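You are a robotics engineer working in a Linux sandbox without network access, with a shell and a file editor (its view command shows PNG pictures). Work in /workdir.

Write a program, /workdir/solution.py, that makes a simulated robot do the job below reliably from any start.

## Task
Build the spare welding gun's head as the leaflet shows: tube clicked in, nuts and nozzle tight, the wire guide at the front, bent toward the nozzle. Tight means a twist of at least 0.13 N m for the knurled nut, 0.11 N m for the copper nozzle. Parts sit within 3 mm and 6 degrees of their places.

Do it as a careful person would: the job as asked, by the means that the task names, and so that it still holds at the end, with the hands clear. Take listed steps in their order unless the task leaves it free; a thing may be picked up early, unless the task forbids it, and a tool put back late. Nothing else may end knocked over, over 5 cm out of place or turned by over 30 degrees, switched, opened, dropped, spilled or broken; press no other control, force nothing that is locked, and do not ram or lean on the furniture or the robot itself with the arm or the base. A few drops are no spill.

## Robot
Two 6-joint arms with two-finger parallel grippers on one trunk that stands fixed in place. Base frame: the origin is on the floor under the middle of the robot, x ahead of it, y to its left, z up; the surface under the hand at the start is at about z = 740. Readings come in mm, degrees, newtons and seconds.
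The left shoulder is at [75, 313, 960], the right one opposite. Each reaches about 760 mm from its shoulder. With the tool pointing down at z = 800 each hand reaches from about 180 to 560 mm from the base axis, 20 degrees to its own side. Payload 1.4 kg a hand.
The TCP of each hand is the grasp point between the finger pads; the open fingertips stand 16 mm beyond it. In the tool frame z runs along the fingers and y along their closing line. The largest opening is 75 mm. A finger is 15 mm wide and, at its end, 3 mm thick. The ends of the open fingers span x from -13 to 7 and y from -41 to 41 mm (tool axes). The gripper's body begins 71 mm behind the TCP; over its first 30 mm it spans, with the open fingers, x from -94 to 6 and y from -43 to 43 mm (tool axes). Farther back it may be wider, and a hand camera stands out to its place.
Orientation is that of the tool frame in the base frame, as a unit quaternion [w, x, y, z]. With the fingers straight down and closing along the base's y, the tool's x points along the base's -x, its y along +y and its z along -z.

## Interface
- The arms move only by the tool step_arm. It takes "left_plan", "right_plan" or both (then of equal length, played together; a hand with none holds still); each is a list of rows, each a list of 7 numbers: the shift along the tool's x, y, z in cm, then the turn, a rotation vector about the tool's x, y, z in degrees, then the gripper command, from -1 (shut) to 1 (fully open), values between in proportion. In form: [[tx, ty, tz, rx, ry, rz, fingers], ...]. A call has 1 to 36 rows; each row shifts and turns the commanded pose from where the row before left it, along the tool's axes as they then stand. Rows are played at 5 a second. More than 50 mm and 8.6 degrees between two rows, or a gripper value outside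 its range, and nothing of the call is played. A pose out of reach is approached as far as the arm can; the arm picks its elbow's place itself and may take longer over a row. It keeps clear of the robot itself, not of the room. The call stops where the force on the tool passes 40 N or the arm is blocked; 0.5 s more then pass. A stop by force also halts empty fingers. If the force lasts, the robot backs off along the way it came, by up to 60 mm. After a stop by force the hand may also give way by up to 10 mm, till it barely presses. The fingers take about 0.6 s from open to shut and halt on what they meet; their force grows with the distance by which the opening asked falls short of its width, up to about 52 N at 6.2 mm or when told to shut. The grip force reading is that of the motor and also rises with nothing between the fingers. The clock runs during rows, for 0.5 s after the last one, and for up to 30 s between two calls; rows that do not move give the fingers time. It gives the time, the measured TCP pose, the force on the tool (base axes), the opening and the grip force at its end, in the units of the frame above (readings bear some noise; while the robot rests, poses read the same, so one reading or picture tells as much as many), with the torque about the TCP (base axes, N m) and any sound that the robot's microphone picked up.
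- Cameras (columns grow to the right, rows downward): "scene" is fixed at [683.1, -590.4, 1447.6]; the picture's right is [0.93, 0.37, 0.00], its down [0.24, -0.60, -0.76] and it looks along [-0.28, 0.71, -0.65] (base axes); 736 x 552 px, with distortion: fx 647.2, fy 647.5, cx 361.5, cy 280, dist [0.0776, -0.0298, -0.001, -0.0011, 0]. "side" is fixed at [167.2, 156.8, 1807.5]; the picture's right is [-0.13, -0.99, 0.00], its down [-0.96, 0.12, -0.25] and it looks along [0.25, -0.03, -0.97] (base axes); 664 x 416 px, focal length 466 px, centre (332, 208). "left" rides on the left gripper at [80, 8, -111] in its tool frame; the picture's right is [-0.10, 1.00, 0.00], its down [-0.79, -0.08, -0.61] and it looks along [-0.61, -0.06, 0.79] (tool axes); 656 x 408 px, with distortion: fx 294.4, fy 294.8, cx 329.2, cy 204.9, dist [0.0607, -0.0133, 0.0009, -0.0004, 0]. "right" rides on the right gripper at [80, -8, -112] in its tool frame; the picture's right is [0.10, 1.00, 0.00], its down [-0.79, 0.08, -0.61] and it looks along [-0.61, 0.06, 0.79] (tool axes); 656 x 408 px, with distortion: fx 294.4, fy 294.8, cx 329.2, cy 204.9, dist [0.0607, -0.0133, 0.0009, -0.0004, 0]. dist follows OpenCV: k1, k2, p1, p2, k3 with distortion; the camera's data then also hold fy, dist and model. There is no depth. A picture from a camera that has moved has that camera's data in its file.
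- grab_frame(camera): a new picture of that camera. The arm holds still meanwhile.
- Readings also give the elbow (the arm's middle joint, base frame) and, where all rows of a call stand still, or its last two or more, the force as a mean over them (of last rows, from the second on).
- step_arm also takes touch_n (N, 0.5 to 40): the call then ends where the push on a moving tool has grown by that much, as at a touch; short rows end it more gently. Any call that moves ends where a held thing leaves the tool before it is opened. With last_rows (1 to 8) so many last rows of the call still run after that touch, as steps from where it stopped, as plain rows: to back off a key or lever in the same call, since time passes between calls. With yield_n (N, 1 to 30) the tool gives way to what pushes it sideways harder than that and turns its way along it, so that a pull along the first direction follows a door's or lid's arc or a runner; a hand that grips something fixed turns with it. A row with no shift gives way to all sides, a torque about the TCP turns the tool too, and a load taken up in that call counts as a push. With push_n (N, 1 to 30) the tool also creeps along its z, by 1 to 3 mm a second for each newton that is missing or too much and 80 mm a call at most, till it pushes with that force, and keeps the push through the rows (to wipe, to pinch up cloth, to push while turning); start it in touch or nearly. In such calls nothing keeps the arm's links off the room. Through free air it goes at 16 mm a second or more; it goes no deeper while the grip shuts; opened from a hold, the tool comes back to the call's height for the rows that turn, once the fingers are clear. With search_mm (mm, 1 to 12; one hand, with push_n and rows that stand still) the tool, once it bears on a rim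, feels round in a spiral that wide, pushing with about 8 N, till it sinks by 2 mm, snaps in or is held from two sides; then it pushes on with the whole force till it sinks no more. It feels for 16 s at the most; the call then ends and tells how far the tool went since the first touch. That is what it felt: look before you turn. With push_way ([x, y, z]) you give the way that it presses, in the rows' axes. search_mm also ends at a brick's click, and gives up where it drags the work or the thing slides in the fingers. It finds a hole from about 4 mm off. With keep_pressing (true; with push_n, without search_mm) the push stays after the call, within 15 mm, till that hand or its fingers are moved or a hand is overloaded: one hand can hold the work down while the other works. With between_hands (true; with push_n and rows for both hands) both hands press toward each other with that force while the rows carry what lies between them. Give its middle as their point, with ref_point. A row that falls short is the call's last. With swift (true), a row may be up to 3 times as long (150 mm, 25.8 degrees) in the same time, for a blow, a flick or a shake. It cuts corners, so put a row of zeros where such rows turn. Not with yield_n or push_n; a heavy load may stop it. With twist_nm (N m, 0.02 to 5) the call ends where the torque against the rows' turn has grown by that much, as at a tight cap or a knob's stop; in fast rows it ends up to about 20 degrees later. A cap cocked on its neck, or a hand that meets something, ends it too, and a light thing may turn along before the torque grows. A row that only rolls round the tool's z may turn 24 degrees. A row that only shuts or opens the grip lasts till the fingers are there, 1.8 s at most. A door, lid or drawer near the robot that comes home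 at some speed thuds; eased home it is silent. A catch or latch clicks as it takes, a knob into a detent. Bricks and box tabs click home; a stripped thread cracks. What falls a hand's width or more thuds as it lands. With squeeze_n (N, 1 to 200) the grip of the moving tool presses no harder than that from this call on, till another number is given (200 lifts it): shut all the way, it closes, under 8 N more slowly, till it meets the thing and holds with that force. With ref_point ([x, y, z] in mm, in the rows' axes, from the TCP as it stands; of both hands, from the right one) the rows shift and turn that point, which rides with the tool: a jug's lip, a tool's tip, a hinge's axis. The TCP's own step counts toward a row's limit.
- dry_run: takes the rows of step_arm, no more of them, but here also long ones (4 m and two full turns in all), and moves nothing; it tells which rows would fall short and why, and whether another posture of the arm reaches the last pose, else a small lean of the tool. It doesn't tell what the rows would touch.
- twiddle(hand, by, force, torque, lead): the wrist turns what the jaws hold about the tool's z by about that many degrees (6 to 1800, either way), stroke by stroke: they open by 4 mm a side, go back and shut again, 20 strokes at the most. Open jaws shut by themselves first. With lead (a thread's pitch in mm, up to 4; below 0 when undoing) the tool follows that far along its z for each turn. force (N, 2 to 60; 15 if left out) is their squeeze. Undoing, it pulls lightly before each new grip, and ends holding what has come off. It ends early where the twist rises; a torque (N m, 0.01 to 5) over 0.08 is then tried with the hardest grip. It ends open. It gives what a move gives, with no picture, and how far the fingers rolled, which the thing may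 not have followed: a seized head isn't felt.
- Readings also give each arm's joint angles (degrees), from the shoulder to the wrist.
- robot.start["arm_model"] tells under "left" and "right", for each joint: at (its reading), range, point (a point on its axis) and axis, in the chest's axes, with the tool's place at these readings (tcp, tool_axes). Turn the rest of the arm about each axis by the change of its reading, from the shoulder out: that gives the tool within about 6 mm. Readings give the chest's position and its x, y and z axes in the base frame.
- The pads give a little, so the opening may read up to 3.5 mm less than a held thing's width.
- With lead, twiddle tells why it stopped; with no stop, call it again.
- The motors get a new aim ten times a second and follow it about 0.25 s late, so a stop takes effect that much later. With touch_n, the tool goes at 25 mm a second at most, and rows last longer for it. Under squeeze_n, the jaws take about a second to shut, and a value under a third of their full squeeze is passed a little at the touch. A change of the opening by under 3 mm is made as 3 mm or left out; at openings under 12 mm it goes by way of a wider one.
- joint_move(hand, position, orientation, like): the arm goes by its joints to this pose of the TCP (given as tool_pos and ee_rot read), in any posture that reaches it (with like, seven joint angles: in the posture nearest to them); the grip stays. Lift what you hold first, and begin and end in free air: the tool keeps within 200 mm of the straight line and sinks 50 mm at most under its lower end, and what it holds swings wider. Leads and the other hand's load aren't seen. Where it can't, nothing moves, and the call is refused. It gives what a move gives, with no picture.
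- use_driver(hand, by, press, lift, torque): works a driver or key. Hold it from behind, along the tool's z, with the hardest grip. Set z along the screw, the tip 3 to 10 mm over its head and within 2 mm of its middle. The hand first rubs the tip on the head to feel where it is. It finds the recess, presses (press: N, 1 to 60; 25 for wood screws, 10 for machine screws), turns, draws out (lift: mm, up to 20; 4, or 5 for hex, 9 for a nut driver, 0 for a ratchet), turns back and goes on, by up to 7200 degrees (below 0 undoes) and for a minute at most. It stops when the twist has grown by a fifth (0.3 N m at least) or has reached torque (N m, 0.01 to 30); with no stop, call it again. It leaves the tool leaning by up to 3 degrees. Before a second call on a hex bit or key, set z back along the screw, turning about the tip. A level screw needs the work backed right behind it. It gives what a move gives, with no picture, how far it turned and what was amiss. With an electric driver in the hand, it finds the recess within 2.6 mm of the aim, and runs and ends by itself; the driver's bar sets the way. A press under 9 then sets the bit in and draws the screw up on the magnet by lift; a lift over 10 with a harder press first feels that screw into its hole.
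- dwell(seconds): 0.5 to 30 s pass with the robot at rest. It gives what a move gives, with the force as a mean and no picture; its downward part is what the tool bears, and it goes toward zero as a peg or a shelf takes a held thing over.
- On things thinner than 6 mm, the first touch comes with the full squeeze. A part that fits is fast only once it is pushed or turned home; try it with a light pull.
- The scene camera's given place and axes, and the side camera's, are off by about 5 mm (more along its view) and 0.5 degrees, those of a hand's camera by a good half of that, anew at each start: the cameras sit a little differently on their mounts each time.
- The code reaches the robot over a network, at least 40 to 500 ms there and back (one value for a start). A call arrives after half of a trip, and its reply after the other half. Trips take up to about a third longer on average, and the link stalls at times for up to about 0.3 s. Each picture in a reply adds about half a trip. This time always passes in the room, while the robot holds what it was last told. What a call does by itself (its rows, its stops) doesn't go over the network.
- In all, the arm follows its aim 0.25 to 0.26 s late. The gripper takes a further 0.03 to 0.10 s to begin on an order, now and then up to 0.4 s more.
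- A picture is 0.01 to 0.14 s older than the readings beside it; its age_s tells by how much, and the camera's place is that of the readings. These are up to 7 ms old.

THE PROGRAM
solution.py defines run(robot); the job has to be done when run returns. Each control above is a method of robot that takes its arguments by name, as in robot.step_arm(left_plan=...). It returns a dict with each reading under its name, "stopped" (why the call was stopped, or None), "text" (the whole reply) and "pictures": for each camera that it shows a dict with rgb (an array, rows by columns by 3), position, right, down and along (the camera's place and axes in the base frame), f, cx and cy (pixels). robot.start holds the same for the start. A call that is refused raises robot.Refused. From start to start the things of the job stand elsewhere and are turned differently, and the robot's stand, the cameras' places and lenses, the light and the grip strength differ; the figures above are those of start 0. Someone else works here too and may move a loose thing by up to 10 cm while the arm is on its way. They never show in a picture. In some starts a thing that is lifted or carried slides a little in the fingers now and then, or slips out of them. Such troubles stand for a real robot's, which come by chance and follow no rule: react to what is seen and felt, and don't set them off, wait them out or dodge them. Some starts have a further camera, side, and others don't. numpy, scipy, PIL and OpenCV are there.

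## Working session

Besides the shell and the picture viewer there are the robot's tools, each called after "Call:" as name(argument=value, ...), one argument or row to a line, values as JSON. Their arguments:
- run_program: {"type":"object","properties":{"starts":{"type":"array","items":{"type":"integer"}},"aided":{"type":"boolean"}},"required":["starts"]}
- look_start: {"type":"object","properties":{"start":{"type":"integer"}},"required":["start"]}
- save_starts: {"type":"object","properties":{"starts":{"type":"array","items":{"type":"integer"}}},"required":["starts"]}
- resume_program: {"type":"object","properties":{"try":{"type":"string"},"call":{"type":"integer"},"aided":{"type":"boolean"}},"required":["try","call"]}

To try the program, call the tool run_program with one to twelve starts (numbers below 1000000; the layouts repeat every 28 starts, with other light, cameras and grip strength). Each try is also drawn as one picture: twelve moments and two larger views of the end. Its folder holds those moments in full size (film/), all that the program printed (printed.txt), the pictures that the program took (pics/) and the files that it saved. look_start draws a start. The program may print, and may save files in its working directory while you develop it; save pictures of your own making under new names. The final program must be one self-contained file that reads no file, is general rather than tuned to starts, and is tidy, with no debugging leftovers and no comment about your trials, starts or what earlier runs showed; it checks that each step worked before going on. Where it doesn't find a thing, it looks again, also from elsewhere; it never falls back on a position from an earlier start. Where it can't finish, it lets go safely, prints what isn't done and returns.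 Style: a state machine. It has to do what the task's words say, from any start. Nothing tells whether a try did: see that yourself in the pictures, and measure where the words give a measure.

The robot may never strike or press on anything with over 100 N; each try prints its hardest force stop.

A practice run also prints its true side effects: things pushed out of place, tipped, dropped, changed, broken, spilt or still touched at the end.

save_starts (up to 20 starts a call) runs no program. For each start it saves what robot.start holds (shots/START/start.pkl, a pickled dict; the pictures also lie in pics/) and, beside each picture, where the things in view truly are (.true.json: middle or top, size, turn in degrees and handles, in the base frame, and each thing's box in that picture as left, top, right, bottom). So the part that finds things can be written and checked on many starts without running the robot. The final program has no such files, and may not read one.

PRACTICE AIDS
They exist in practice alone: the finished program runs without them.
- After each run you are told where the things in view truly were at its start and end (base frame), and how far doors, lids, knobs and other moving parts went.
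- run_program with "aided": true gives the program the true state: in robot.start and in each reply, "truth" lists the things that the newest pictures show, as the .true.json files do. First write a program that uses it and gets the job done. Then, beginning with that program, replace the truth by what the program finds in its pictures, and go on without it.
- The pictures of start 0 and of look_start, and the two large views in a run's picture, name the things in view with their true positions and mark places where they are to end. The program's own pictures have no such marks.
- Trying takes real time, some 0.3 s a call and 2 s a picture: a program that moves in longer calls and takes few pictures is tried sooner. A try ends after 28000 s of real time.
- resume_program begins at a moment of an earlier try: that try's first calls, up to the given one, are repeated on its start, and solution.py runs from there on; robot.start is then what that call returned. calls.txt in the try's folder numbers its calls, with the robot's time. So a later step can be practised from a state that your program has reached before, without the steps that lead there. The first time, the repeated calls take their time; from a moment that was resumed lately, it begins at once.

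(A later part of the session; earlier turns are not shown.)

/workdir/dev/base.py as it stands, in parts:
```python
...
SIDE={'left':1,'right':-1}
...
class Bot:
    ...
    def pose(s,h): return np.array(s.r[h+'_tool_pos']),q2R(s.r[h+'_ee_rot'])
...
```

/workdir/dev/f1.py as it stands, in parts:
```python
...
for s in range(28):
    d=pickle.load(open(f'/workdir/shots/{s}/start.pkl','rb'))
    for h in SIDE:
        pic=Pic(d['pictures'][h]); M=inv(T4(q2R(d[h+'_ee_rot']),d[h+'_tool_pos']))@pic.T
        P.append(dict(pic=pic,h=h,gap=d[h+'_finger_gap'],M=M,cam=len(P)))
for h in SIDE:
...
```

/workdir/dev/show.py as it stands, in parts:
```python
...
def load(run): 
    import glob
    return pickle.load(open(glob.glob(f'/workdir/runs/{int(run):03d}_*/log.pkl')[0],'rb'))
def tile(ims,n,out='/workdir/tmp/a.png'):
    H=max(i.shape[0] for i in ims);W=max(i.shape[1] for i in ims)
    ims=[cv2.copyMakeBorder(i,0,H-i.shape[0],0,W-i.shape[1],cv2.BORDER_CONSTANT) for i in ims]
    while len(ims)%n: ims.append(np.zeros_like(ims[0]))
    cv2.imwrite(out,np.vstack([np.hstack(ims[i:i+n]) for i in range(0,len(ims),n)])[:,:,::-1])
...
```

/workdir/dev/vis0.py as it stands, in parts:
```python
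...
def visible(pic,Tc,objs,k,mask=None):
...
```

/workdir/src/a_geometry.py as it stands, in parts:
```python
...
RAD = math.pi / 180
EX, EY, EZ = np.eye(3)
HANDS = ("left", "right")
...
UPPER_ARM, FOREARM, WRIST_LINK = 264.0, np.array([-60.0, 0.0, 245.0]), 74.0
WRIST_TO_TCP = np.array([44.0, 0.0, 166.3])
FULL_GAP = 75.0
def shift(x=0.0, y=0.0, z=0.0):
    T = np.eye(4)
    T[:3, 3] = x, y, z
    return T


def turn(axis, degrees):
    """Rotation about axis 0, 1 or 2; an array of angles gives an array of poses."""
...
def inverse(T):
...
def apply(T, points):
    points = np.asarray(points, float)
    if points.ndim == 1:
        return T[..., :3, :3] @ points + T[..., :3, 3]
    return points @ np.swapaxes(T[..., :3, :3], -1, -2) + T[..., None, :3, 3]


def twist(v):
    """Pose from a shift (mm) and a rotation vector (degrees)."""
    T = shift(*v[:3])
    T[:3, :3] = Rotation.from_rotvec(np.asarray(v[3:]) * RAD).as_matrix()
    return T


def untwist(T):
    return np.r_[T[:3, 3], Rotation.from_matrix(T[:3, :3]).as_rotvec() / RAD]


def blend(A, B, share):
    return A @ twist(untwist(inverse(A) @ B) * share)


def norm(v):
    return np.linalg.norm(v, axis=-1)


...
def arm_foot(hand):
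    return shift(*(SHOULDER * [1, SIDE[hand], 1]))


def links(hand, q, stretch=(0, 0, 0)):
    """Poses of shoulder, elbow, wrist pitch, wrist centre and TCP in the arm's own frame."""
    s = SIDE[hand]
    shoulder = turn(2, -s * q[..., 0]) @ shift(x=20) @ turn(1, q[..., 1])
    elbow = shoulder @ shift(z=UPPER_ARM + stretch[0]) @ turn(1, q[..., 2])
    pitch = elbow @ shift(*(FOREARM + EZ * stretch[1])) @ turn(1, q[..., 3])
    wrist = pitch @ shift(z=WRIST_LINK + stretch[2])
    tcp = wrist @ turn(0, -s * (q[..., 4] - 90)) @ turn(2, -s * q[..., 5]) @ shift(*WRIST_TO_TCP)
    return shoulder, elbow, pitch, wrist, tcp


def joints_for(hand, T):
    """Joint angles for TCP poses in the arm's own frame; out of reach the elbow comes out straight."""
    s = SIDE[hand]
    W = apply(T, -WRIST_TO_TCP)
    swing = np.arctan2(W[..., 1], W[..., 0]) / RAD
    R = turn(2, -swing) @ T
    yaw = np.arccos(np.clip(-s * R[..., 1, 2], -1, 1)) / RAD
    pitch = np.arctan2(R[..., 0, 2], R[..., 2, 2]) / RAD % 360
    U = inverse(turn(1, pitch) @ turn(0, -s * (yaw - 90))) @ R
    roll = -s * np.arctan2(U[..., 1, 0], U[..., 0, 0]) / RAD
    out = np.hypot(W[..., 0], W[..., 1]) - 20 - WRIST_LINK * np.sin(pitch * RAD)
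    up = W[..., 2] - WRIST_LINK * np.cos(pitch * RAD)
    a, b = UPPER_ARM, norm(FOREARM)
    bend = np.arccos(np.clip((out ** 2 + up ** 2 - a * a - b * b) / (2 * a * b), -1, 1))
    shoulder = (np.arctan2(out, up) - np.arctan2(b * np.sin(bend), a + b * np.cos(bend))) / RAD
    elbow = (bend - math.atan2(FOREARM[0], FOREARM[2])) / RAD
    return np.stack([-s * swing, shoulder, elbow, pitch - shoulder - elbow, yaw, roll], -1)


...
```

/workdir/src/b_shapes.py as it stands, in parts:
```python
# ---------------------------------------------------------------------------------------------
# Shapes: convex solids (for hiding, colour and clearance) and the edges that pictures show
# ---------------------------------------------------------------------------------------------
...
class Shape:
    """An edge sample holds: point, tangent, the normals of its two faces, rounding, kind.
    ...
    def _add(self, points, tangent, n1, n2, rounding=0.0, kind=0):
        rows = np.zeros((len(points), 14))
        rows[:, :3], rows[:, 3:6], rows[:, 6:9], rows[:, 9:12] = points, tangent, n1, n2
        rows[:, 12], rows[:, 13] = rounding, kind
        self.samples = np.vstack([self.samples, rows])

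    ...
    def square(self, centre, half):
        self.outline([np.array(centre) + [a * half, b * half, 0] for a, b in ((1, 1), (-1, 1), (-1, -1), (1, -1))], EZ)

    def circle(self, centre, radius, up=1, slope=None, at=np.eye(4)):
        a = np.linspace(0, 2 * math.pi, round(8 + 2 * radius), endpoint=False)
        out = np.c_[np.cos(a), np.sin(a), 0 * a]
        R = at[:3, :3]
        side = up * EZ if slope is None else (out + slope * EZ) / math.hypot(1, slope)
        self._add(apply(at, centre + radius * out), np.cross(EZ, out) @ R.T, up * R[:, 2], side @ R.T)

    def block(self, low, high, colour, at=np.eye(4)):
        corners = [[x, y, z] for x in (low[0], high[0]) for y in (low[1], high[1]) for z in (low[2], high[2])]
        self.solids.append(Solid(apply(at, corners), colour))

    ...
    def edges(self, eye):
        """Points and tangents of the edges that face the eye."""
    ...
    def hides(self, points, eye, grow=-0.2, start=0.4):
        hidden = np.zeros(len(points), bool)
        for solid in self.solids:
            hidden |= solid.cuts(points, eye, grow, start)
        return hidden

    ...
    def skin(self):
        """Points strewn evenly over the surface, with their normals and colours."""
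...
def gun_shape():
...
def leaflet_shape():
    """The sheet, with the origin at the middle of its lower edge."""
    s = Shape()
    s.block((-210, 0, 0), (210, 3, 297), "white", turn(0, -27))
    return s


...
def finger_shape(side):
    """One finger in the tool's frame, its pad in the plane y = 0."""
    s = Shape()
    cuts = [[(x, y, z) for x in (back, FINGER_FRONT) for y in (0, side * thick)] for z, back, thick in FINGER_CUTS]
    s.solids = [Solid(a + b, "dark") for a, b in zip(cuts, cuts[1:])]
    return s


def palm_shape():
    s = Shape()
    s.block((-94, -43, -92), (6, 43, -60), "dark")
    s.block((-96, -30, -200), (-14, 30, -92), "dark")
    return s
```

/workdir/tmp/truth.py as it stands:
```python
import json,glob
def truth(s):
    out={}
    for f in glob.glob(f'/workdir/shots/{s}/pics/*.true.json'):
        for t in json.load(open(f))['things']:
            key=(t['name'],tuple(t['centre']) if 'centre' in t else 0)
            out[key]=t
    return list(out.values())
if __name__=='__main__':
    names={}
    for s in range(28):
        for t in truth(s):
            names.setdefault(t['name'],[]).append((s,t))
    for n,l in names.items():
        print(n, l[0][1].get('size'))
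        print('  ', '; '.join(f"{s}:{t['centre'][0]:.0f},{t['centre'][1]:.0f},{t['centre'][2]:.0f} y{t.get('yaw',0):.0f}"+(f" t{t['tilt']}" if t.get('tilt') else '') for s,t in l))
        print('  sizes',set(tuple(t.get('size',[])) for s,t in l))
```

View /workdir/start0/pics/000_scene.png

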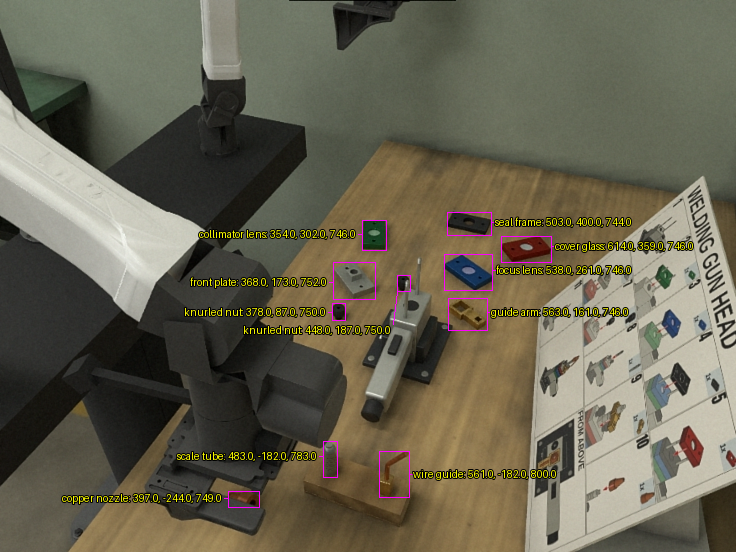

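View /workdir/start0/pics/000_right.png

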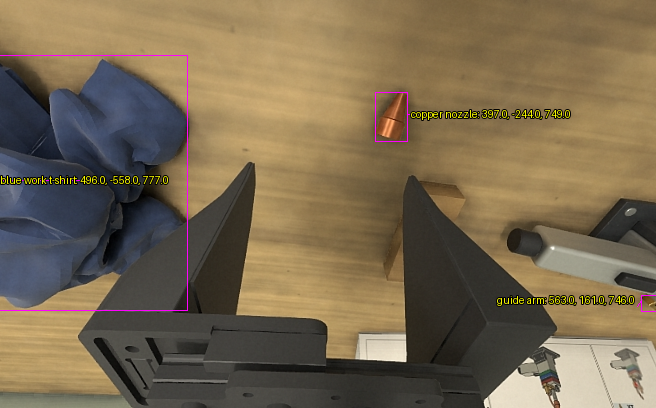

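```bash
cd /workdir; cat > src/c_vision.py <<'EOF'


# ---------------------------------------------------------------------------------------------
# Pictures: colours, edges, and the fit of a shape to them
# ---------------------------------------------------------------------------------------------

GAMMA = 2.2


def ramp(x, zero, one):
    return np.clip((x - zero) / (one - zero), 0, 1)


def colour_maps(rgb):
    """How much each pixel looks like each material, judged against the table's wood."""
    logs = np.log(cv2.GaussianBlur(rgb.astype(np.float32), (0, 0), 0.9) + 6)
    tones = np.dstack([logs[..., 0] - logs[..., 1], logs[..., 2] - logs[..., 1], logs.mean(2)])
    wood = (np.abs(tones[..., 0] - 0.2) < 0.17) & (np.abs(tones[..., 1] + 0.42) < 0.16) & (tones[..., 2] > 3.9)
    tones -= np.median(tones[wood], 0) if wood.sum() > 2000 else (0.2, -0.41, 4.8)
    red, blue, light = np.moveaxis(tones, 2, 0)
    plain = ramp(red, -0.6, -0.45) * ramp(red, 0.15, 0.0)
    return {
        "green": ramp(red, -0.4, -0.65) * ramp(blue, 0.45, 0.25),
        "blue": ramp(red, -0.45, -0.7) * ramp(blue, 0.4, 0.6),
        "red": ramp(red, 0.5, 0.7) * ramp(blue, -0.45, -0.3),
        "copper": ramp(red, 0.1, 0.22) * ramp(red, 0.85, 0.7) * ramp(blue, 0.1, 0.0),
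        "brass": ramp(blue, -0.08, -0.2) * ramp(red, 0.32, 0.22) * ramp(red, -0.25, -0.12),
        "grey": plain * ramp(blue, 0.08, 0.17) * ramp(light, -0.8, -0.55),
        "dark": plain * ramp(blue, -0.05, 0.08) * ramp(light, -0.4, -0.65),
        "white": plain * ramp(blue, 0.12, 0.2) * ramp(light, -0.2, 0.05),
        "wood": ramp(np.abs(red), 0.16, 0.1) * ramp(np.abs(blue), 0.17, 0.1) * ramp(light, -1.2, -0.9),
    }


class Picture:
    """Works in the camera's frame. Its screens are (shape, pose) pairs that may stand in the way."""

    def __init__(self, data):
        self.rgb = data["rgb"]
        self.size = np.array(self.rgb.shape[1::-1])
        self.focal = np.array([data["f"], data.get("fy", data["f"])])
        self.centre = np.array([data["cx"], data["cy"]]) - 0.5
        self.dist = np.array(data.get("dist", np.zeros(5)), float)
        self.light = cv2.GaussianBlur((self.rgb.astype(np.float32) / 128) ** GAMMA * 128, (0, 0), 0.6)
        self.colours = colour_maps(self.rgb)
        self.screens = []

    def pixels(self, points):
        flat = np.clip(points[..., :2] / np.maximum(points[..., 2:], 1), -1.7, 1.7)
        x, y = flat[..., 0], flat[..., 1]
        k1, k2, p1, p2, k3 = self.dist
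        r = x * x + y * y
        gain = 1 + r * (k1 + r * (k2 + r * k3))
        return np.stack([x * gain + 2 * p1 * x * y + p2 * (r + 2 * x * x),
                         y * gain + p1 * (r + 2 * y * y) + 2 * p2 * x * y], -1) * self.focal + self.centre

    def rays(self, pixels):
        rays = np.c_[(pixels - self.centre) / self.focal, np.ones(len(pixels))]
        for _ in range(5):
            rays[:, :2] += 0.9 * (pixels - self.pixels(rays)) / self.focal
        return rays

    def shows(self, shape, pose, points):
        """Which points of the shape are in the picture with nothing in front of them."""
        spots = apply(pose, points)
        seen = (spots[:, 2] > 30) & (np.abs(self.pixels(spots) - self.size / 2) < self.size / 2 - 5).all(1)
        seen[seen] = ~shape.hides(points[seen], inverse(pose)[:3, 3])
        for screen, place in self.screens:
            back = inverse(place)
            seen[seen] = ~screen.hides(apply(back, spots[seen]), back[:3, 3], 1.0, 2.5)
        return seen

    def edge_offsets(self, pixels, normals, reach):
        """The strongest edges across each pixel: how far along the normal, and how clear (0 to 1)."""
        steps = np.arange(-reach - 1.5, reach + 1.51, 0.5)
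        profile = 0
        for aside in (-1, 0, 1):
            line = (pixels + aside * normals[:, ::-1] * [-1, 1])[:, None] + steps[:, None] * normals[:, None]
            profile += cv2.remap(self.light, line.astype(np.float32), None, cv2.INTER_CUBIC,
                                 borderMode=cv2.BORDER_REPLICATE) / 3
        rise = profile[:, 2:] - profile[:, :-2]
        mean = rise.mean(2)
        slope = np.sqrt(mean ** 2 + 1.5 * ((rise - mean[..., None]) ** 2).sum(2))
        a, b, c = slope[:, :-2], slope[:, 1:-1], slope[:, 2:]
        contrast = b / GAMMA / (np.maximum(profile[:, 2:-2].mean(2), 4) / 128) ** (1 - 1 / GAMMA)
        contrast *= (b >= a) & (b > c)
        offsets = steps[2:-2] + 0.25 * (a - c) / np.minimum(a - 2 * b + c, -1e-6)
        best = np.argsort(-contrast, 1)[:, :2 + int(reach / 3)]
        return np.take_along_axis(offsets, best, 1), ramp(np.take_along_axis(contrast, best, 1), 2, 9)

    def edge_model(self, shape, pose):
        """Pixels and normals of the visible edges, and how they move with a twist of the shape."""
        points, tangents = shape.edges(inverse(pose)[:3, 3])
        seen = self.shows(shape, pose, points)
        points, tangents = points[seen], tangents[seen]
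        pixels = self.pixels(apply(pose, points))
        rates = np.stack([self.pixels(apply(pose, points + 0.1 * e)) - pixels for e in np.eye(3)], 1) * 10
        along = np.einsum("ni,nij->nj", tangents, rates)
        normals = along[:, ::-1] * [-1, 1] / (norm(along)[:, None] + 1e-9)
        pull = np.einsum("nij,nj->ni", rates, normals)
        long = norm(along) > 0.25 * norm(pull)
        return pixels[long], normals[long], np.c_[pull, np.cross(points, pull) * RAD][long]

    def colour_share(self, shape, pose):
        """The share of the visible surface that has the shape's colour, and the share that is visible."""
        points, normals, colours = shape.skin
        sight = inverse(pose)[:3, 3] - points
        facing = (normals * sight).sum(1) / norm(sight)
        front = facing > 0.1
        seen = front & self.shows(shape, pose, points + 0.3 * normals)
        x, y = self.pixels(apply(pose, points[seen])).round().astype(int).T
        likeness = np.array([self.colours[c][j, i] for c, i, j in zip(colours[seen], x, y)])
        weight = facing[seen].sum() + 1e-9
        return (likeness @ facing[seen] / weight if seen.any() else 0.0), weight / facing[front].sum()

    def silhouette(self, solids, pose, size, corner=(0, 0)):
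        mask = np.zeros(size[::-1], np.uint8)
        for solid in solids:
            spots = apply(pose, solid.corners)
            if spots[:, 2].min() > 5:
                outline = cv2.convexHull(((self.pixels(spots) - corner) * 8).astype(np.int32))
                cv2.fillConvexPoly(mask, outline, 1, cv2.LINE_8, 3)
        return mask


class Match:
    """The fit of a shape's edges to a picture, from a guess of its pose and that guess's covariance."""

    NOISE, STARTS = 0.6, 240

    def __init__(self, picture, shape, guess, spread):
        self.pose, self.samples, self.quality = guess, 0, 0.0
        self.firmness, self.pull = np.zeros((6, 6)), np.zeros(6)
        prior = np.linalg.inv(spread)
        rng = np.random.default_rng(1)
        for narrowing in (1.0, 0.25, 0.0, 0.0):
            pixels, normals, rates = picture.edge_model(shape, self.pose)
            if len(pixels) < 8:
                return
            blur = narrowing * np.sqrt(np.einsum("ni,ij,nj->n", rates, spread, rates)).mean()
            offsets, clear = picture.edge_offsets(pixels, normals, round(min(2 + 3 * blur, 30)))
            starts = rng.multivariate_normal(np.zeros(6), spread, 1 + int(self.STARTS * min(blur / 3, 1)))
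            starts[0] = 0
            home = untwist(inverse(self.pose) @ guess)
            step, weights, aims = self._descend(rates, offsets, clear, narrowing * starts, home, prior, blur)
            self.pose = self.pose @ twist(step)
        self.samples, self.quality = len(pixels), weights.mean()
        weights = weights / self.NOISE ** 2
        self.firmness = rates.T @ (rates * weights[:, None])
        self.pull = rates.T @ (weights * (aims - rates @ step))

    def _descend(self, rates, offsets, clear, steps, home, prior, blur):
        squares = (rates[:, :, None] * rates[:, None]).reshape(-1, 36)
        for width in np.geomspace(min(0.7 + 0.5 * blur, 3.5), 0.6, 7):
            near = clear * np.exp(-0.5 * ((offsets - (steps @ rates.T)[..., None]) / width) ** 2)
            found = near.sum(2)
            weights = found / (found + 0.12)
            aims = (near * offsets).sum(2) / (found + 1e-12)
            away = steps - home
            score = 0.5 * np.log1p(found / 0.25).sum(1) - 0.5 * ((away @ prior) * away).sum(1)
            keep = np.argsort(-score)[:1 + int(0.6 * len(steps))]
            weights, aims = weights[keep], aims[keep]
            trust = weights / max(width, self.NOISE) ** 2
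            steps = np.linalg.solve((trust @ squares).reshape(-1, 6, 6) + prior,
                                    ((trust * aims) @ rates + prior @ home)[..., None])[..., 0]
        return steps[0], weights[0], aims[0]
EOF
cat > dev/lib.py <<'EOF'
import glob,sys,pickle,time,os
_src=''.join(open(f).read() for f in sorted(glob.glob('/workdir/src/*.py')))
open('/workdir/tmp/all.py','w').write(_src)
exec(compile(_src,'/workdir/tmp/all.py','exec'))
sys.path.insert(0,'/workdir/tmp')
from truth import truth
from show import load,tile,crop,plot
np.set_printoptions(precision=2,suppress=True,linewidth=200)
def start(s): return pickle.load(open(f'/workdir/shots/{s}/start.pkl','rb'))
def overlay(pic,items,f=3,box=None,pad=12):
    P=[pic.edge_model(sh,M)[0] for sh,M in items]; A=np.vstack(P)
    if box is None:
        if not len(A): return pic.rgb[::-1,::-1].copy()
        lo=np.maximum(A.min(0)-pad,0).astype(int); hi=np.minimum(A.max(0)+pad,pic.size).astype(int)
    else: lo=np.array(box[:2]); hi=np.array(box[2:])
    if f>20: f=f/max(hi-lo)
    im=cv2.resize(pic.rgb[lo[1]:hi[1],lo[0]:hi[0]],None,fx=f,fy=f,interpolation=cv2.INTER_CUBIC)
    for u in A: cv2.circle(im,tuple(np.round(((u-lo+.5)*f-.5)*16).astype(int)),14,(255,0,255),-1,cv2.LINE_AA,4)
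    return np.ascontiguousarray(im[::-1,::-1])
EOF
cat > dev/f2.py <<'EOF'
from lib import *
def mount(h):
    s=SIDE[h]; r=np.array([-.0970*s,.9953,0]);a=np.array([-.6085,-.0593*s,.7913]); r/=norm(r); a-=r*(a@r); a/=norm(a)
    T=shift(80,7.8*s,-111.4); T[:3,:3]=np.c_[r,np.cross(a,r),a]; return T
P=[]
for s in range(28):
    d=start(s)
    for h in HANDS:
        p=Picture(d['pictures'][h]); p.colours=None; P.append((p,h,d[h+'_finger_gap']))
zo=np.array([14,8,2,-4,-10,-16,-24,-32,-40.]); to=np.interp(-zo,[-16,0,14,50],[2.9,5.5,9.3,22])
zi=np.array([14,8,2,-4,-10,-17,-25.]); xi=np.interp(-zi,[-16,0,19,35],[-6,-25,-45,-70]); ti=0*zi
th=np.r_[to,ti,16.]
def jaws(th,gap):
    S=Shape()
    for s in (-1,1):
        for poly in (np.c_[0*zo+6.5,s*(gap/2+th[:9]),zo],np.c_[xi,s*(gap/2+th[9:16]),zi]):
            for a,b in zip(poly,poly[1:]): S._add(a+np.array([.17,.5,.83])[:,None]*(b-a),(b-a)/norm(b-a),EX,EX)
        S._add(np.array([[6,s*(gap/2+t),th[16]] for t in (.9,1.3,1.7)]),EY,EX,EX)
    return S
C=np.diag([3,3,3,.3,.3,.3])**2
for it in range(5):
    H=np.eye(17)*.05; g=np.zeros(17); D=[];Q=[]; ms=[]
    for p,h,gap in P:
        G=inverse(mount(h)); m=Match(p,jaws(th,gap),G,C); D.append(untwist(mount(h)@m.pose)); Q.append(m.quality); ms.append(m)
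    D=np.array(D); mean=np.median(D,0)
    for (p,h,gap),m in zip(P,ms):
        M=m.pose@inverse(twist(mean)); uv,n,J=p.edge_model(jaws(th,gap),M); off,cl=p.edge_offsets(uv,n,4)
        j=(cl*np.exp(-.5*(off/3)**2)).argmax(1); k=np.arange(len(j)); e=off[k,j]; w=cl[k,j]/(1+(e/1.)**2)
        K=np.array([((p.edge_model(jaws(th+.01*v,gap),M)[0]-uv)*n).sum(1)*100 for v in np.eye(17)]).T
        H+=K.T@(K*w[:,None]); g+=K.T@(w*e)
    th+=np.linalg.solve(H,g); print(mean,D.std(0),np.percentile(Q,[0,10,50]),th)
print(D[0::2].mean(0),D[1::2].mean(0),xi)
o=np.argsort(Q)[[0,1,2,30]]
tile([overlay(P[i][0],[(jaws(th,P[i][2]),ms[i].pose)],1.6) for i in o],2)
EOF
cd dev; time python f2.py
```

```text
[-0.34  0.1  -2.32  0.02 -1.08 -0.  ] [2.54 1.72 3.1  0.15 0.39 0.15] [0.46 0.52 0.57] [ 2.46  3.57  4.6   5.73  7.26  9.22 12.2  15.5  18.73  0.01  0.22  0.55  0.67  1.02  0.16  0.04 15.92]
[ 0.13  0.08 -1.62 -0.01 -0.13 -0.01] [2.57 1.72 3.07 0.15 0.16 0.16] [0.54 0.67 0.72] [ 2.29  3.41  4.47  5.53  6.54  8.6  11.86 15.2  18.54  0.12  0.38  0.79  1.2   1.9   0.58 -0.24 15.  ]
[ 0.11  0.14 -0.76 -0.01 -0.02  0.01] [2.74 1.68 3.39 0.25 0.15 0.18] [0.7  0.74 0.78] [ 2.2   3.36  4.4   5.48  6.43  8.32 11.75 15.07 18.42  0.16  0.44  0.89  1.43  2.13  1.38 -0.72 14.75]
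[ 0.06  0.14 -0.34  0.01 -0.04  0.01] [2.75 1.68 3.41 0.27 0.15 0.21] [0.72 0.75 0.8 ] [ 2.17  3.34  4.38  5.47  6.41  8.26 11.71 15.03 18.39  0.17  0.47  0.91  1.52  2.14  2.22 -1.19 14.67]
[ 0.02  0.13 -0.17 -0.02 -0.03 -0.  ] [2.76 1.68 3.45 0.31 0.15 0.27] [0.73 0.77 0.82] [ 2.16  3.32  4.36  5.45  6.39  8.23 11.68 15.   18.36  0.17  0.47  0.91  1.56  2.09  2.7  -1.43 14.66]
[ 0.15 -0.24 -0.34  0.25 -0.05  0.22] [-0.07  0.22  0.24 -0.29 -0.04 -0.24] [ -8.38 -15.5  -22.62 -29.21 -35.53 -42.89 -54.38]
real	0m10.918s
user	0m10.513s
sys	0m0.493s
```

View /workdir/tmp/a.png

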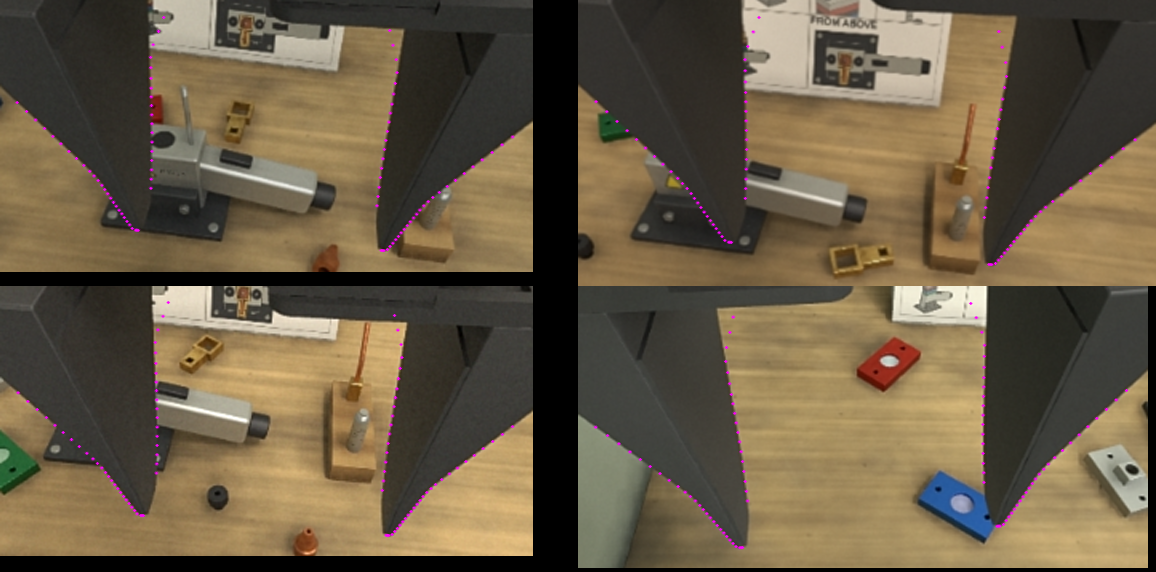

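```bash
cd /workdir; python - <<'EOF'
p='src/a_geometry.py'; s=open(p).read()
a=s.index('def links('); b=s.index('def joints_for(')
s=s[:a]+'''def links(hand, q, flaws=(np.eye(4),) * 7):
    """Poses after each of the six joints, and of the TCP, in the arm's own frame."""
    s = SIDE[hand]
    steps = (turn(2, -s * q[..., 0]), shift(x=20) @ turn(1, q[..., 1]), shift(z=UPPER_ARM) @ turn(1, q[..., 2]),
             shift(*FOREARM) @ turn(1, q[..., 3]), shift(z=WRIST_LINK) @ turn(0, s * (90 - q[..., 4])),
             turn(2, -s * q[..., 5]), shift(*WRIST_TO_TCP))
    poses = [np.eye(4)]
    for step, flaw in zip(steps, flaws):
        poses.append(poses[-1] @ step @ flaw)
    return poses[1:]


'''+s[b:]
s=s.replace('''def blend(A, B, share):''','''def adjoint(T):
    """Carries a small twist from the frame T into its parent's."""
    A = np.zeros((6, 6))
    A[:3, :3] = A[3:, 3:] = T[:3, :3]
    A[:3, 3:] = np.cross(T[:3, 3], T[:3, :3].T).T * RAD
    return A


def blend(A, B, share):''')
s=s.replace('''def links(hand''','''def camera_mount(hand):
    right, along = np.array([-0.097 * SIDE[hand], 0.9953, 0]), np.array([-0.6085, -0.0593 * SIDE[hand], 0.7913])
    T = shift(80, 7.8 * SIDE[hand], -111.4)
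    T[:3, :3] = Rotation.from_matrix(np.c_[right, np.cross(along, right), along]).as_matrix()
    return T


def links(hand''')
open(p,'w').write(s)
p='src/b_shapes.py'; s=open(p).read()
s=s.replace('''def palm_shape():''','''def open_jaws_shape():
    """The outline of the open fingers as their own camera sees it."""
    s = Shape()
    for side in (-1, 1):
        for path in ([(6.5, 2.15, 14.5), (6.5, 6.95, -13), (6.5, 18.35, -40)], [(-8.4, 0, 14), (-42.9, 2.6, -17)]):
            path = [(x, side * (FULL_GAP / 2 + y), z) for x, y, z in path]
            for a, b in zip(path, path[1:]):
                s.line(a, b, EX)
    return s


def palm_shape():''')
s=s.replace('''    s.block((-210, 0, 0), (210, 3, 297), "white", turn(0, -27))
''','''    s.block((-210, 0, 0), (210, 3, 297), "white", turn(0, -27))
    s.outline(apply(turn(0, -27), [(-210, 0, 0), (210, 0, 0), (210, 0, 297), (-210, 0, 297)]), -turn(0, -27)[:3, 1])
''')
open(p,'w').write(s)
EOF
cat > src/d_world.py <<'EOF'


# ---------------------------------------------------------------------------------------------
# The estimate of the room: one Kalman filter over the arms' errors and the things' poses
# ---------------------------------------------------------------------------------------------

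TABLE_HEIGHT = 740.0
FINGERS, PALM, OPEN_JAWS = {side: finger_shape(side) for side in (-1, 1)}, palm_shape(), open_jaws_shape()


def variances(*sigmas):
    return np.diag(np.square(np.array(sigmas, float)))


class Node:
    """An uncertain pose; span names its six numbers in the filter."""

    def __init__(self, pose, span):
        self.pose, self.span = pose, span


class Belief:
    def __init__(self):
        self.cov, self.nodes = np.zeros((0, 0)), []

    def add(self, pose, cov):
        self.cov = np.pad(self.cov, (0, 6))
        self.nodes.append(Node(pose, slice(len(self.cov) - 6, len(self.cov))))
        self.reset(self.nodes[-1], pose, cov)
        return self.nodes[-1]

    def reset(self, node, pose, cov):
        self.fade(node, 0.0, cov)
        node.pose = pose

    def fade(self, node, keep, cov):
        self.cov[node.span] *= keep
        self.cov[:, node.span] *= keep
        self.cov[node.span, node.span] += (1 - keep ** 2) * cov

    def loosen(self, node, cov):
        self.cov[node.span, node.span] += cov

    def rates(self, chain):
        """The twist of a chain's end, in the gun's frame, for each number of the filter."""
        rates = np.zeros((6, len(self.cov)))
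        for node, pose in chain:
            rates[:, node.span] = adjoint(pose)
        return rates

    def fuse(self, relation, pose, firmness, pull):
        """Takes in a measured pose; relation() gives its expected value and that value's rates."""
        moved = np.zeros(len(self.cov))
        for _ in range(3):
            expected, rates = relation()
            gap = untwist(inverse(pose) @ expected) - rates @ moved
            gain = self.cov @ rates.T @ np.linalg.inv(np.eye(6) + firmness @ rates @ self.cov @ rates.T)
            step = gain @ (pull - firmness @ gap) - moved
            for node in self.nodes:
                node.pose = node.pose @ twist(step[node.span])
            moved += step
        self.cov -= gain @ firmness @ rates @ self.cov
        self.cov = (self.cov + self.cov.T) / 2


class ArmModel:
    """Where the tool and its camera truly are for given joint readings."""

    SWAY = variances(0.6, 0.6, 0.6, 0.13, 0.13, 0.13)

    def __init__(self, hand, belief, base):
        self.hand, self.belief, self.base = hand, belief, base
        self.foot = belief.add(arm_foot(hand), variances(4, 4, 4, 0.6, 0.6, 0.6))
        self.flaws = []
        for axis, sigma in zip((2, 1, 1, 1, 0, 2), (1.2, 1.2, 1.5, 3.0, 1.5, 1.5)):
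            self.flaws.append(belief.add(np.eye(4), variances(0.7, 0.4, 1.2, *np.where(np.arange(3) == axis, sigma, 0.15))))
        self.flaws.append(belief.add(np.eye(4), self.SWAY))
        self.mount = belief.add(camera_mount(hand), variances(2.5, 2.5, 4, 0.35, 0.35, 0.35))
        self.q, self.gap = None, FULL_GAP

    def follow(self, q, gap):
        """The part of the error that the joints don't explain is forgotten as the arm moves."""
        if self.q is not None:
            keep = math.exp(-norm(q - self.q) / 30)
            sway = self.flaws[-1]
            sway.pose = blend(np.eye(4), sway.pose, keep)
            self.belief.fade(sway, keep, self.SWAY)
        self.q, self.gap = q, gap

    def poses(self, q):
        foot = self.base.pose @ self.foot.pose
        return [foot @ pose for pose in links(self.hand, q, [flaw.pose for flaw in self.flaws])]

    def chain(self):
        return [(self.base, self.base.pose), (self.foot, self.base.pose @ self.foot.pose),
                *zip(self.flaws, self.poses(self.q))]

    def camera_chain(self):
        chain = self.chain()
        return chain + [(self.mount, chain[-1][1] @ self.mount.pose)]

    @property
    def tool(self):
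        return self.poses(self.q)[-1]

    @property
    def camera(self):
        return self.tool @ self.mount.pose

    @property
    def home(self):
        """Where the arm's foot stands."""
        return (self.base.pose @ self.foot.pose)[:3, 3]

    def joints(self, tool, rounds=3):
        aim = inverse(self.base.pose @ self.foot.pose) @ tool
        for _ in range(rounds):
            aim = aim @ inverse(self.poses(joints_for(self.hand, aim))[-1]) @ tool
        return joints_for(self.hand, aim)

    def gripper(self, tool, gap):
        return [(PALM, tool)] + [(FINGERS[side], tool @ shift(y=side * gap / 2)) for side in FINGERS]


class Thing:
    """Rests are the ways it can lie on the table, each with the turn after which it looks the same."""

    def __init__(self, name, shape, rests):
        self.name, self.shape, self.rests = name, shape, rests
        self.node = None
        self.known = self.fitted = False
        self.holder = None

    def chain(self):
        if self.holder is None:
            return [(self.node, self.node.pose)]
        chain = self.holder.chain()
        return chain + [(self.node, chain[-1][1] @ self.node.pose)]

    @property
    def pose(self):
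        return self.chain()[-1][1]


def on_table(pose, slide, spin, lift=0.2, tip=0.2):
    """Covariance, in a thing's own frame, of sliding and spinning on a level surface."""
    A = np.kron(np.eye(2), pose[:3, :3].T)
    return A @ variances(slide, slide, lift, tip, tip, spin) @ A.T


class View(Picture):
    """A picture of a hand's camera, tied to the estimate of the room."""

    def __init__(self, data, arm, belief, things, arms):
        super().__init__(data)
        self.arm, self.belief, self.things, self.arms = arm, belief, things, arms

    def _screen_for(self, thing):
        bodies = [(t.shape, t.pose) for t in self.things if t.known and t is not thing]
        bodies += [body for arm in self.arms for body in arm.gripper(arm.tool, arm.gap)]
        back = inverse(self.arm.camera)
        self.screens = [(shape, back @ pose) for shape, pose in bodies]

    def _relation(self, chain):
        camera = self.arm.camera_chain()
        rates = self.belief.rates(chain) - self.belief.rates(camera)
        return inverse(camera[-1][1]) @ chain[-1][1], adjoint(inverse(chain[-1][1])) @ rates

    def _fuse(self, chain, match):
        eye = inverse(match.pose)[:3, 3]
        floor = variances(0.12, 0.12, 0.12, 0.1, 0.1, 0.1)
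        floor[:3, :3] += np.outer(eye, eye) * 0.003 ** 2
        soften = np.linalg.inv(np.eye(6) + match.firmness @ floor)
        self.belief.fuse(lambda: self._relation(chain()), match.pose, soften @ match.firmness, soften @ match.pull)

    def spread(self, chain):
        pose, rates = self._relation(chain)
        return pose, 2.0 * rates @ self.belief.cov @ rates.T + variances(0.3, 0.3, 0.3, 0.2, 0.2, 0.2)

    def measure_jaws(self):
        self.screens = []
        match = Match(self, OPEN_JAWS, *self.spread(self.arm.chain()))
        if match.quality > 0.6:
            self._fuse(self.arm.chain, match)
        return match.quality > 0.6

    def showing(self, thing):
        """The share of the thing that the picture should show."""
        self._screen_for(thing)
        return self.colour_share(thing.shape, inverse(self.arm.camera) @ thing.pose)[1]

    def measure(self, thing, guess=None, least=0.45):
        """Refines the estimate with the thing's edges; false if it isn't where it is expected."""
        self._screen_for(thing)
        match = Match(self, thing.shape, *(guess or self.spread(thing.chain())))
        match.colour, match.shown = self.colour_share(thing.shape, match.pose)
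        self.last = match
        if match.samples < 12 or match.quality < least or match.colour < 0.45:
            return False
        self._fuse(thing.chain, match)
        return True

    def _on_level(self, pixel, height):
        camera = self.arm.camera
        ray = camera[:3, :3] @ self.rays(np.array([pixel], float))[0]
        return camera[:3, 3] + ray * (height - camera[2, 3]) / min(ray[2], -1e-3)

    def candidates(self, thing, rests):
        """Poses on the table whose outline covers a patch of the thing's colours, the best first."""
        self._screen_for(thing)
        free = np.ones(self.size[::-1], np.float32)
        for shape, pose in self.screens:
            free[cv2.dilate(self.silhouette(shape.solids, pose, self.size), np.ones((3, 3))) > 0] = 0
        likeness = free * np.max([self.colours[solid.colour] for solid in thing.shape.solids], 0)
        blobs = cv2.morphologyEx(np.uint8(likeness > 0.5), cv2.MORPH_CLOSE, np.ones((3, 3)))
        _, _, stats, centres = cv2.connectedComponentsWithStats(blobs)
        found = []
        for area, centre in zip(stats[1:, cv2.CC_STAT_AREA], centres[1:]):
            tries = [self._cover(thing.shape, rest, period, area, centre, likeness, free)
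                     for rest, period in rests if area > 25]
            found += sorted((t for tried in tries for t in tried), key=lambda t: -t[0])[:3]
        return sorted((t for t in found if t[0] > 0.4), key=lambda t: -t[0])

    def _cover(self, shape, rest, period, area, centre, likeness, free):
        back = inverse(self.arm.camera)
        middle = apply(rest, shape.skin[0].mean(0))
        spot = self._on_level(centre, middle[2])
        if norm(spot - self.arm.camera[:3, 3]) > 900:
            return []
        covers = []
        for yaw in np.arange(0, period, 12):
            pose = shift(*spot) @ turn(2, yaw) @ shift(*-middle) @ rest
            corners = self.pixels(apply(back @ pose, shape.corners))
            corner = np.floor(corners.min(0) - 5)
            size = np.ceil(corners.max(0) + 6 - corner).astype(int)
            if size.max() > 700:
                continue
            mask = self.silhouette(shape.solids, back @ pose, size, corner)
            if not 0.25 < area / (mask.sum() + 1) < 2.5:
                continue
            room = 3 + size.max() // 5
            window, seen = (cv2.warpAffine(image, np.c_[np.eye(2), room - corner], tuple(map(int, size + 2 * room)))
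                            for image in (likeness, free))
            ring = cv2.dilate(mask, np.ones((9, 9))) - mask
            covered, spilt, shown = (cv2.matchTemplate(image, kernel.astype(np.float32), cv2.TM_CCORR)
                                     for image, kernel in ((window, mask), (window, ring), (seen, mask)))
            score = covered / (0.75 * shown + 0.25 * mask.sum() + spilt)
            _, best, _, place = cv2.minMaxLoc(score)
            covers.append((best, shift(*self._on_level(centre + place - room, middle[2]) - spot) @ pose))
        return covers

    def find(self, thing, rests):
        """Searches the table for a thing; gives its pose and the guess from which to measure it."""
        best, back = (0.0, None), inverse(self.arm.camera)
        for cover, pose in self.candidates(thing, rests)[:6]:
            eye = inverse(back @ pose)[:3, 3]
            spread = on_table(pose, 0.008 * norm(eye), 7, 1.5, 2.5)
            spread[:3, :3] += np.outer(eye, eye) * 0.02 ** 2
            match = Match(self, thing.shape, back @ pose, spread)
            merit = match.quality * cover * self.colour_share(thing.shape, match.pose)[0] * (match.samples >= 12)
            if merit > best[0]:
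                best = merit, (pose, (match.pose, spread / 9))
        self.merit = best[0]
        return best[1] if best[0] > 0.2 else None
EOF
cat > dev/w1.py <<'EOF'
from lib import *
def rq(r,h):
    q=r[h+'_ee_rot']; T=shift(*r[h+'_tool_pos']); T[:3,:3]=Rotation.from_quat([*q[1:],q[0]]).as_matrix()
    return joints_for(h,inverse(arm_foot(h))@T)
L=load(6); print(len(L),set(l['tag'] for l in L))
B=Belief(); base=B.add(shift(z=-740),variances(.1,.1,2,.1,.1,.1)); arms={h:ArmModel(h,B,base) for h in HANDS}
gun=Thing('gun',gun_shape(),[(np.eye(4),360)]); gun.node=B.add(np.eye(4),np.zeros((6,6))); things=[gun]
ims=[]
for i,l in enumerate(L):
    if l['tag']=='gap': continue
    h=l['cam']
    for k in HANDS: arms[k].follow(rq(l['r'],k),l['r'][k+'_finger_gap'])
    t0=time.time(); v=View(l['pic'],arms[h],B,things,list(arms.values()))
    if arms[h].gap>74 and sum(m['cam']==h for m in L[:i])<3: print('jaws',v.measure_jaws(),untwist(inverse(camera_mount(h))@arms[h].mount.pose))
    guess=None
    if not gun.known or not any(m['cam']==h for m in L[:i]):
        f=v.find(gun,gun.rests); print('find',v.merit)
        pose,guess=f
        if not gun.known:
            new=inverse(pose)@base.pose; A=adjoint(inverse(new)); B.reset(base,new,A@variances(40,40,2,.1,.1,10)@A.T); gun.known=True
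    before=arms[h].tool
    ok=v.measure(gun,guess); m=v.last
    e=arms[h].tool[:3,3]-before[:3,3]
    print(i,h,l['tag'],ok,m.samples,f'{m.quality:.2f} {m.colour:.2f} {m.shown:.2f}',e,untwist(inverse(before)@arms[h].tool)[3:],f'{time.time()-t0:.2f}s')
print(untwist(inverse(base.pose)))
for h in HANDS: print(h,untwist(inverse(arm_foot(h))@arms[h].foot.pose)); print(np.array([untwist(f.pose) for f in arms[h].flaws])); print(untwist(inverse(camera_mount(h))@arms[h].mount.pose))
EOF
cd dev; time python w1.py
```

```text
68 {'gap', 'gun'}
find 0.5869407167309759
4 right gun True 317 0.84 0.87 0.62 [-15.93   1.13   0.89] [0.78 0.39 6.32] 0.59s
5 right gun True 316 0.85 0.85 0.61 [ 0.27 -0.04  0.27] [-0.17  0.15 -0.01] 0.06s
6 right gun True 307 0.82 0.84 0.62 [-0.26  1.99 -0.72] [ 0.22 -0.21  0.13] 0.06s
7 right gun True 284 0.81 0.90 0.51 [-1.26 -0.83  1.39] [-0.29 -0.17 -0.16] 0.06s
8 right gun True 266 0.85 0.89 0.40 [ 0.78 -1.08  0.41] [ 0.03 -0.09  0.04] 0.06s
9 right gun True 209 0.81 0.87 0.48 [-1.82  0.22 -0.38] [ 0.04 -0.05 -0.04] 0.06s
10 right gun True 292 0.84 0.85 0.56 [-0.83  0.94 -1.14] [ 0.05  0.35 -0.17] 0.06s
11 right gun True 310 0.84 0.88 0.66 [0.41 0.3  0.6 ] [0.03 0.   0.17] 0.06s
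12 right gun True 292 0.83 0.87 0.65 [0.78 0.9  0.07] [ 0.14 -0.06  0.05] 0.06s
13 right gun True 297 0.84 0.87 0.65 [-0.75 -0.75  0.04] [-0.09  0.1  -0.09] 0.05s
14 right gun True 283 0.83 0.86 0.65 [0.69 0.84 0.48] [ 0.09 -0.1   0.04] 0.05s
15 right gun True 287 0.85 0.87 0.65 [-0.36 -1.54 -0.29] [ 0.02  0.26 -0.04] 0.05s
16 right gun True 298 0.86 0.78 0.64 [-0.85  0.63 -0.36] [ 0.19  0.01 -0.33] 0.06s
17 right gun True 295 0.87 0.82 0.64 [-0.08  0.56  0.21] [ 0.03 -0.06 -0.1 ] 0.05s
18 right gun True 237 0.85 0.79 0.54 [ 1.55 -0.29 -1.08] [ 0.33  0.13 -0.11] 0.05s
19 right gun True 285 0.87 0.80 0.66 [-0.38  0.57  1.73] [-0.06 -0.4  -0.09] 0.06s
20 right gun True 347 0.86 0.81 0.67 [ 1.22  0.37 -1.1 ] [ 0.37 -0.05 -0.05] 0.07s
21 right gun True 349 0.86 0.81 0.67 [ 0.12  0.08 -0.48] [ 0.07  0.03 -0.09] 0.05s
22 right gun True 346 0.86 0.81 0.67 [-0.47  0.1  -0.24] [-0.04  0.04 -0.04] 0.05s
23 right gun True 293 0.86 0.80 0.60 [-0.26  0.41  0.11] [-0.03 -0.02 -0.11] 0.06s
24 right gun True 323 0.85 0.84 0.65 [0.66 0.22 0.26] [ 0.08 -0.07  0.13] 0.05s
25 right gun True 261 0.86 0.80 0.52 [0.71 0.56 0.17] [ 0.02 -0.    0.1 ] 0.06s
26 right gun True 294 0.87 0.86 0.66 [ 0.28 -0.13 -0.28] [ 0.04  0.11 -0.02] 0.06s
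27 right gun True 281 0.88 0.85 0.69 [ 0.83  0.8  -0.98] [ 0.22 -0.02 -0.01] 0.06s
28 right gun True 285 0.86 0.86 0.67 [-0.94  0.15 -0.83] [-0.09  0.14 -0.01] 0.06s
29 right gun True 284 0.85 0.87 0.67 [-0.84 -0.26 -0.58] [-0.1   0.09 -0.07] 0.05s
30 right gun True 301 0.86 0.87 0.68 [0.5  0.36 0.47] [ 0.14 -0.03 -0.01] 0.05s
31 right gun True 293 0.86 0.88 0.65 [-0.99 -0.44  0.54] [-0.17 -0.03  0.07] 0.06s
32 right gun True 259 0.86 0.87 0.48 [0.2 0.2 0. ] [-0.09 -0.03 -0.04] 0.06s
33 right gun True 228 0.84 0.79 0.42 [ 0.02 -0.29  0.16] [-0.01  0.06 -0.05] 0.05s
38 left gun False 269 0.34 0.32 0.50 [0. 0. 0.] [0. 0. 0.] 0.09s
39 left gun False 297 0.35 0.48 0.59 [0. 0. 0.] [0. 0. 0.] 0.09s
40 left gun False 315 0.34 0.46 0.61 [0. 0. 0.] [0. 0. 0.] 0.10s
41 left gun True 336 0.78 0.79 0.64 [-30.89  -7.77 -10.58] [-1.7   3.91 -0.16] 0.10s
42 left gun True 368 0.86 0.78 0.68 [ 0.18 -1.36  1.07] [-0.13  0.08 -0.12] 0.07s
43 left gun True 366 0.83 0.72 0.63 [-1.41  2.01  0.45] [-0.19 -0.07 -0.14] 0.08s
44 left gun True 331 0.85 0.68 0.59 [-0.67  0.83 -2.22] [-0.22  0.07 -0.23] 0.06s
45 left gun True 367 0.86 0.73 0.64 [0.03 0.35 0.56] [-0.08  0.09 -0.  ] 0.06s
46 left gun True 331 0.85 0.75 0.62 [0.18 0.32 0.1 ] [ 0.09 -0.04 -0.15] 0.06s
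47 left gun True 354 0.85 0.72 0.65 [-0.91 -0.1   0.06] [-0.1   0.   -0.09] 0.06s
48 left gun True 336 0.83 0.75 0.62 [ 0.95 -0.1  -0.14] [0.07 0.02 0.09] 0.05s
49 left gun True 353 0.83 0.77 0.65 [-0.99 -2.01 -0.38] [0.15 0.02 0.07] 0.07s
50 left gun True 262 0.87 0.56 0.55 [-0.31  1.99 -0.52] [-0.13  0.04 -0.14] 0.06s
51 left gun True 266 0.85 0.60 0.58 [-0.1  -1.01 -0.36] [ 0.13  0.05 -0.21] 0.06s
52 left gun True 295 0.85 0.58 0.55 [ 1.03 -0.32  0.77] [ 0.09 -0.16  0.06] 0.06s
53 left gun True 319 0.83 0.67 0.65 [-0.25  0.   -0.43] [0.12 0.03 0.09] 0.06s
54 left gun True 266 0.87 0.83 0.59 [-0.51  0.5   0.02] [0.14 0.04 0.02] 0.06s
55 left gun True 250 0.86 0.82 0.55 [-0.91  0.65  1.01] [-0.03 -0.09 -0.04] 0.07s
56 left gun True 265 0.86 0.82 0.58 [ 0.77 -0.47 -0.57] [0.09 0.08 0.04] 0.05s
57 left gun True 341 0.84 0.82 0.67 [-2.04  0.6  -0.31] [ 0.   -0.03 -0.02] 0.06s
58 left gun True 315 0.86 0.82 0.66 [0.74 0.15 0.37] [ 0.14 -0.05 -0.  ] 0.06s
59 left gun True 352 0.86 0.81 0.66 [-1.39  0.72  0.23] [-0.14  0.   -0.08] 0.06s
60 left gun True 346 0.87 0.81 0.66 [ 1.39 -1.66 -0.16] [0.47 0.11 0.07] 0.06s
61 left gun True 360 0.85 0.80 0.68 [-1.61  2.23 -1.11] [-0.47  0.03 -0.08] 0.06s
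62 left gun True 263 0.87 0.64 0.53 [-0.    0.79 -0.1 ] [-0.08 -0.01 -0.04] 0.06s
63 left gun True 258 0.87 0.60 0.48 [0.38 0.03 0.31] [-0.04 -0.12  0.  ] 0.05s
64 left gun True 283 0.86 0.65 0.58 [ 0.35 -1.37 -0.12] [ 0.13  0.06 -0.05] 0.05s
65 left gun True 332 0.86 0.76 0.63 [-0.26  0.35 -0.07] [-0.13 -0.13 -0.13] 0.06s
66 left gun True 324 0.87 0.82 0.69 [0.29 0.15 0.45] [ 0.16  0.04 -0.08] 0.06s
67 left gun True 327 0.87 0.86 0.67 [0.7  0.95 1.36] [ 0.05 -0.22 -0.01] 0.06s
[493.48 -70.55 740.44   0.01   0.01 -88.62]
left [-0.33  5.42 -3.22  0.52  0.44  0.25]
[[ 0.01  0.04 -0.29 -0.15 -0.01  0.81]
 [-0.03  0.04  0.86  0.14 -0.26 -0.03]
 [-0.16  0.04  1.04 -0.03 -0.37  0.13]
 [ 0.13  0.03  0.18 -0.01  4.1  -0.1 ]
 [ 0.12 -0.14 -0.47 -0.19 -0.26  0.  ]
 [ 0.14 -0.05 -0.45 -0.01  0.03  0.47]
 [-0.86 -0.62 -0.57  0.08 -0.15 -0.03]]
[-2.06 -0.78 -3.16  0.14 -0.03  0.13]
right [ 1.14 -3.09  2.16 -0.37 -0.5   0.15]
[[ 0.43 -0.18  0.23  0.06  0.    0.73]
 [ 0.02 -0.18  0.44 -0.08  0.5   0.1 ]
 [-0.14 -0.18  1.62 -0.06  0.39  0.02]
 [-0.09 -0.18 -0.46  0.02  0.6  -0.06]
 [-0.08 -0.17 -0.34 -1.62 -0.06  0.  ]
 [ 0.19 -0.02 -0.34  0.06  0.    0.19]
 [ 0.    0.01 -0.01 -0.    0.   -0.  ]]
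[-0.54 -1.65 -2.78 -0.12 -0.26 -0.14]
real	0m4.769s
user	0m8.584s
sys	0m0.149s
```

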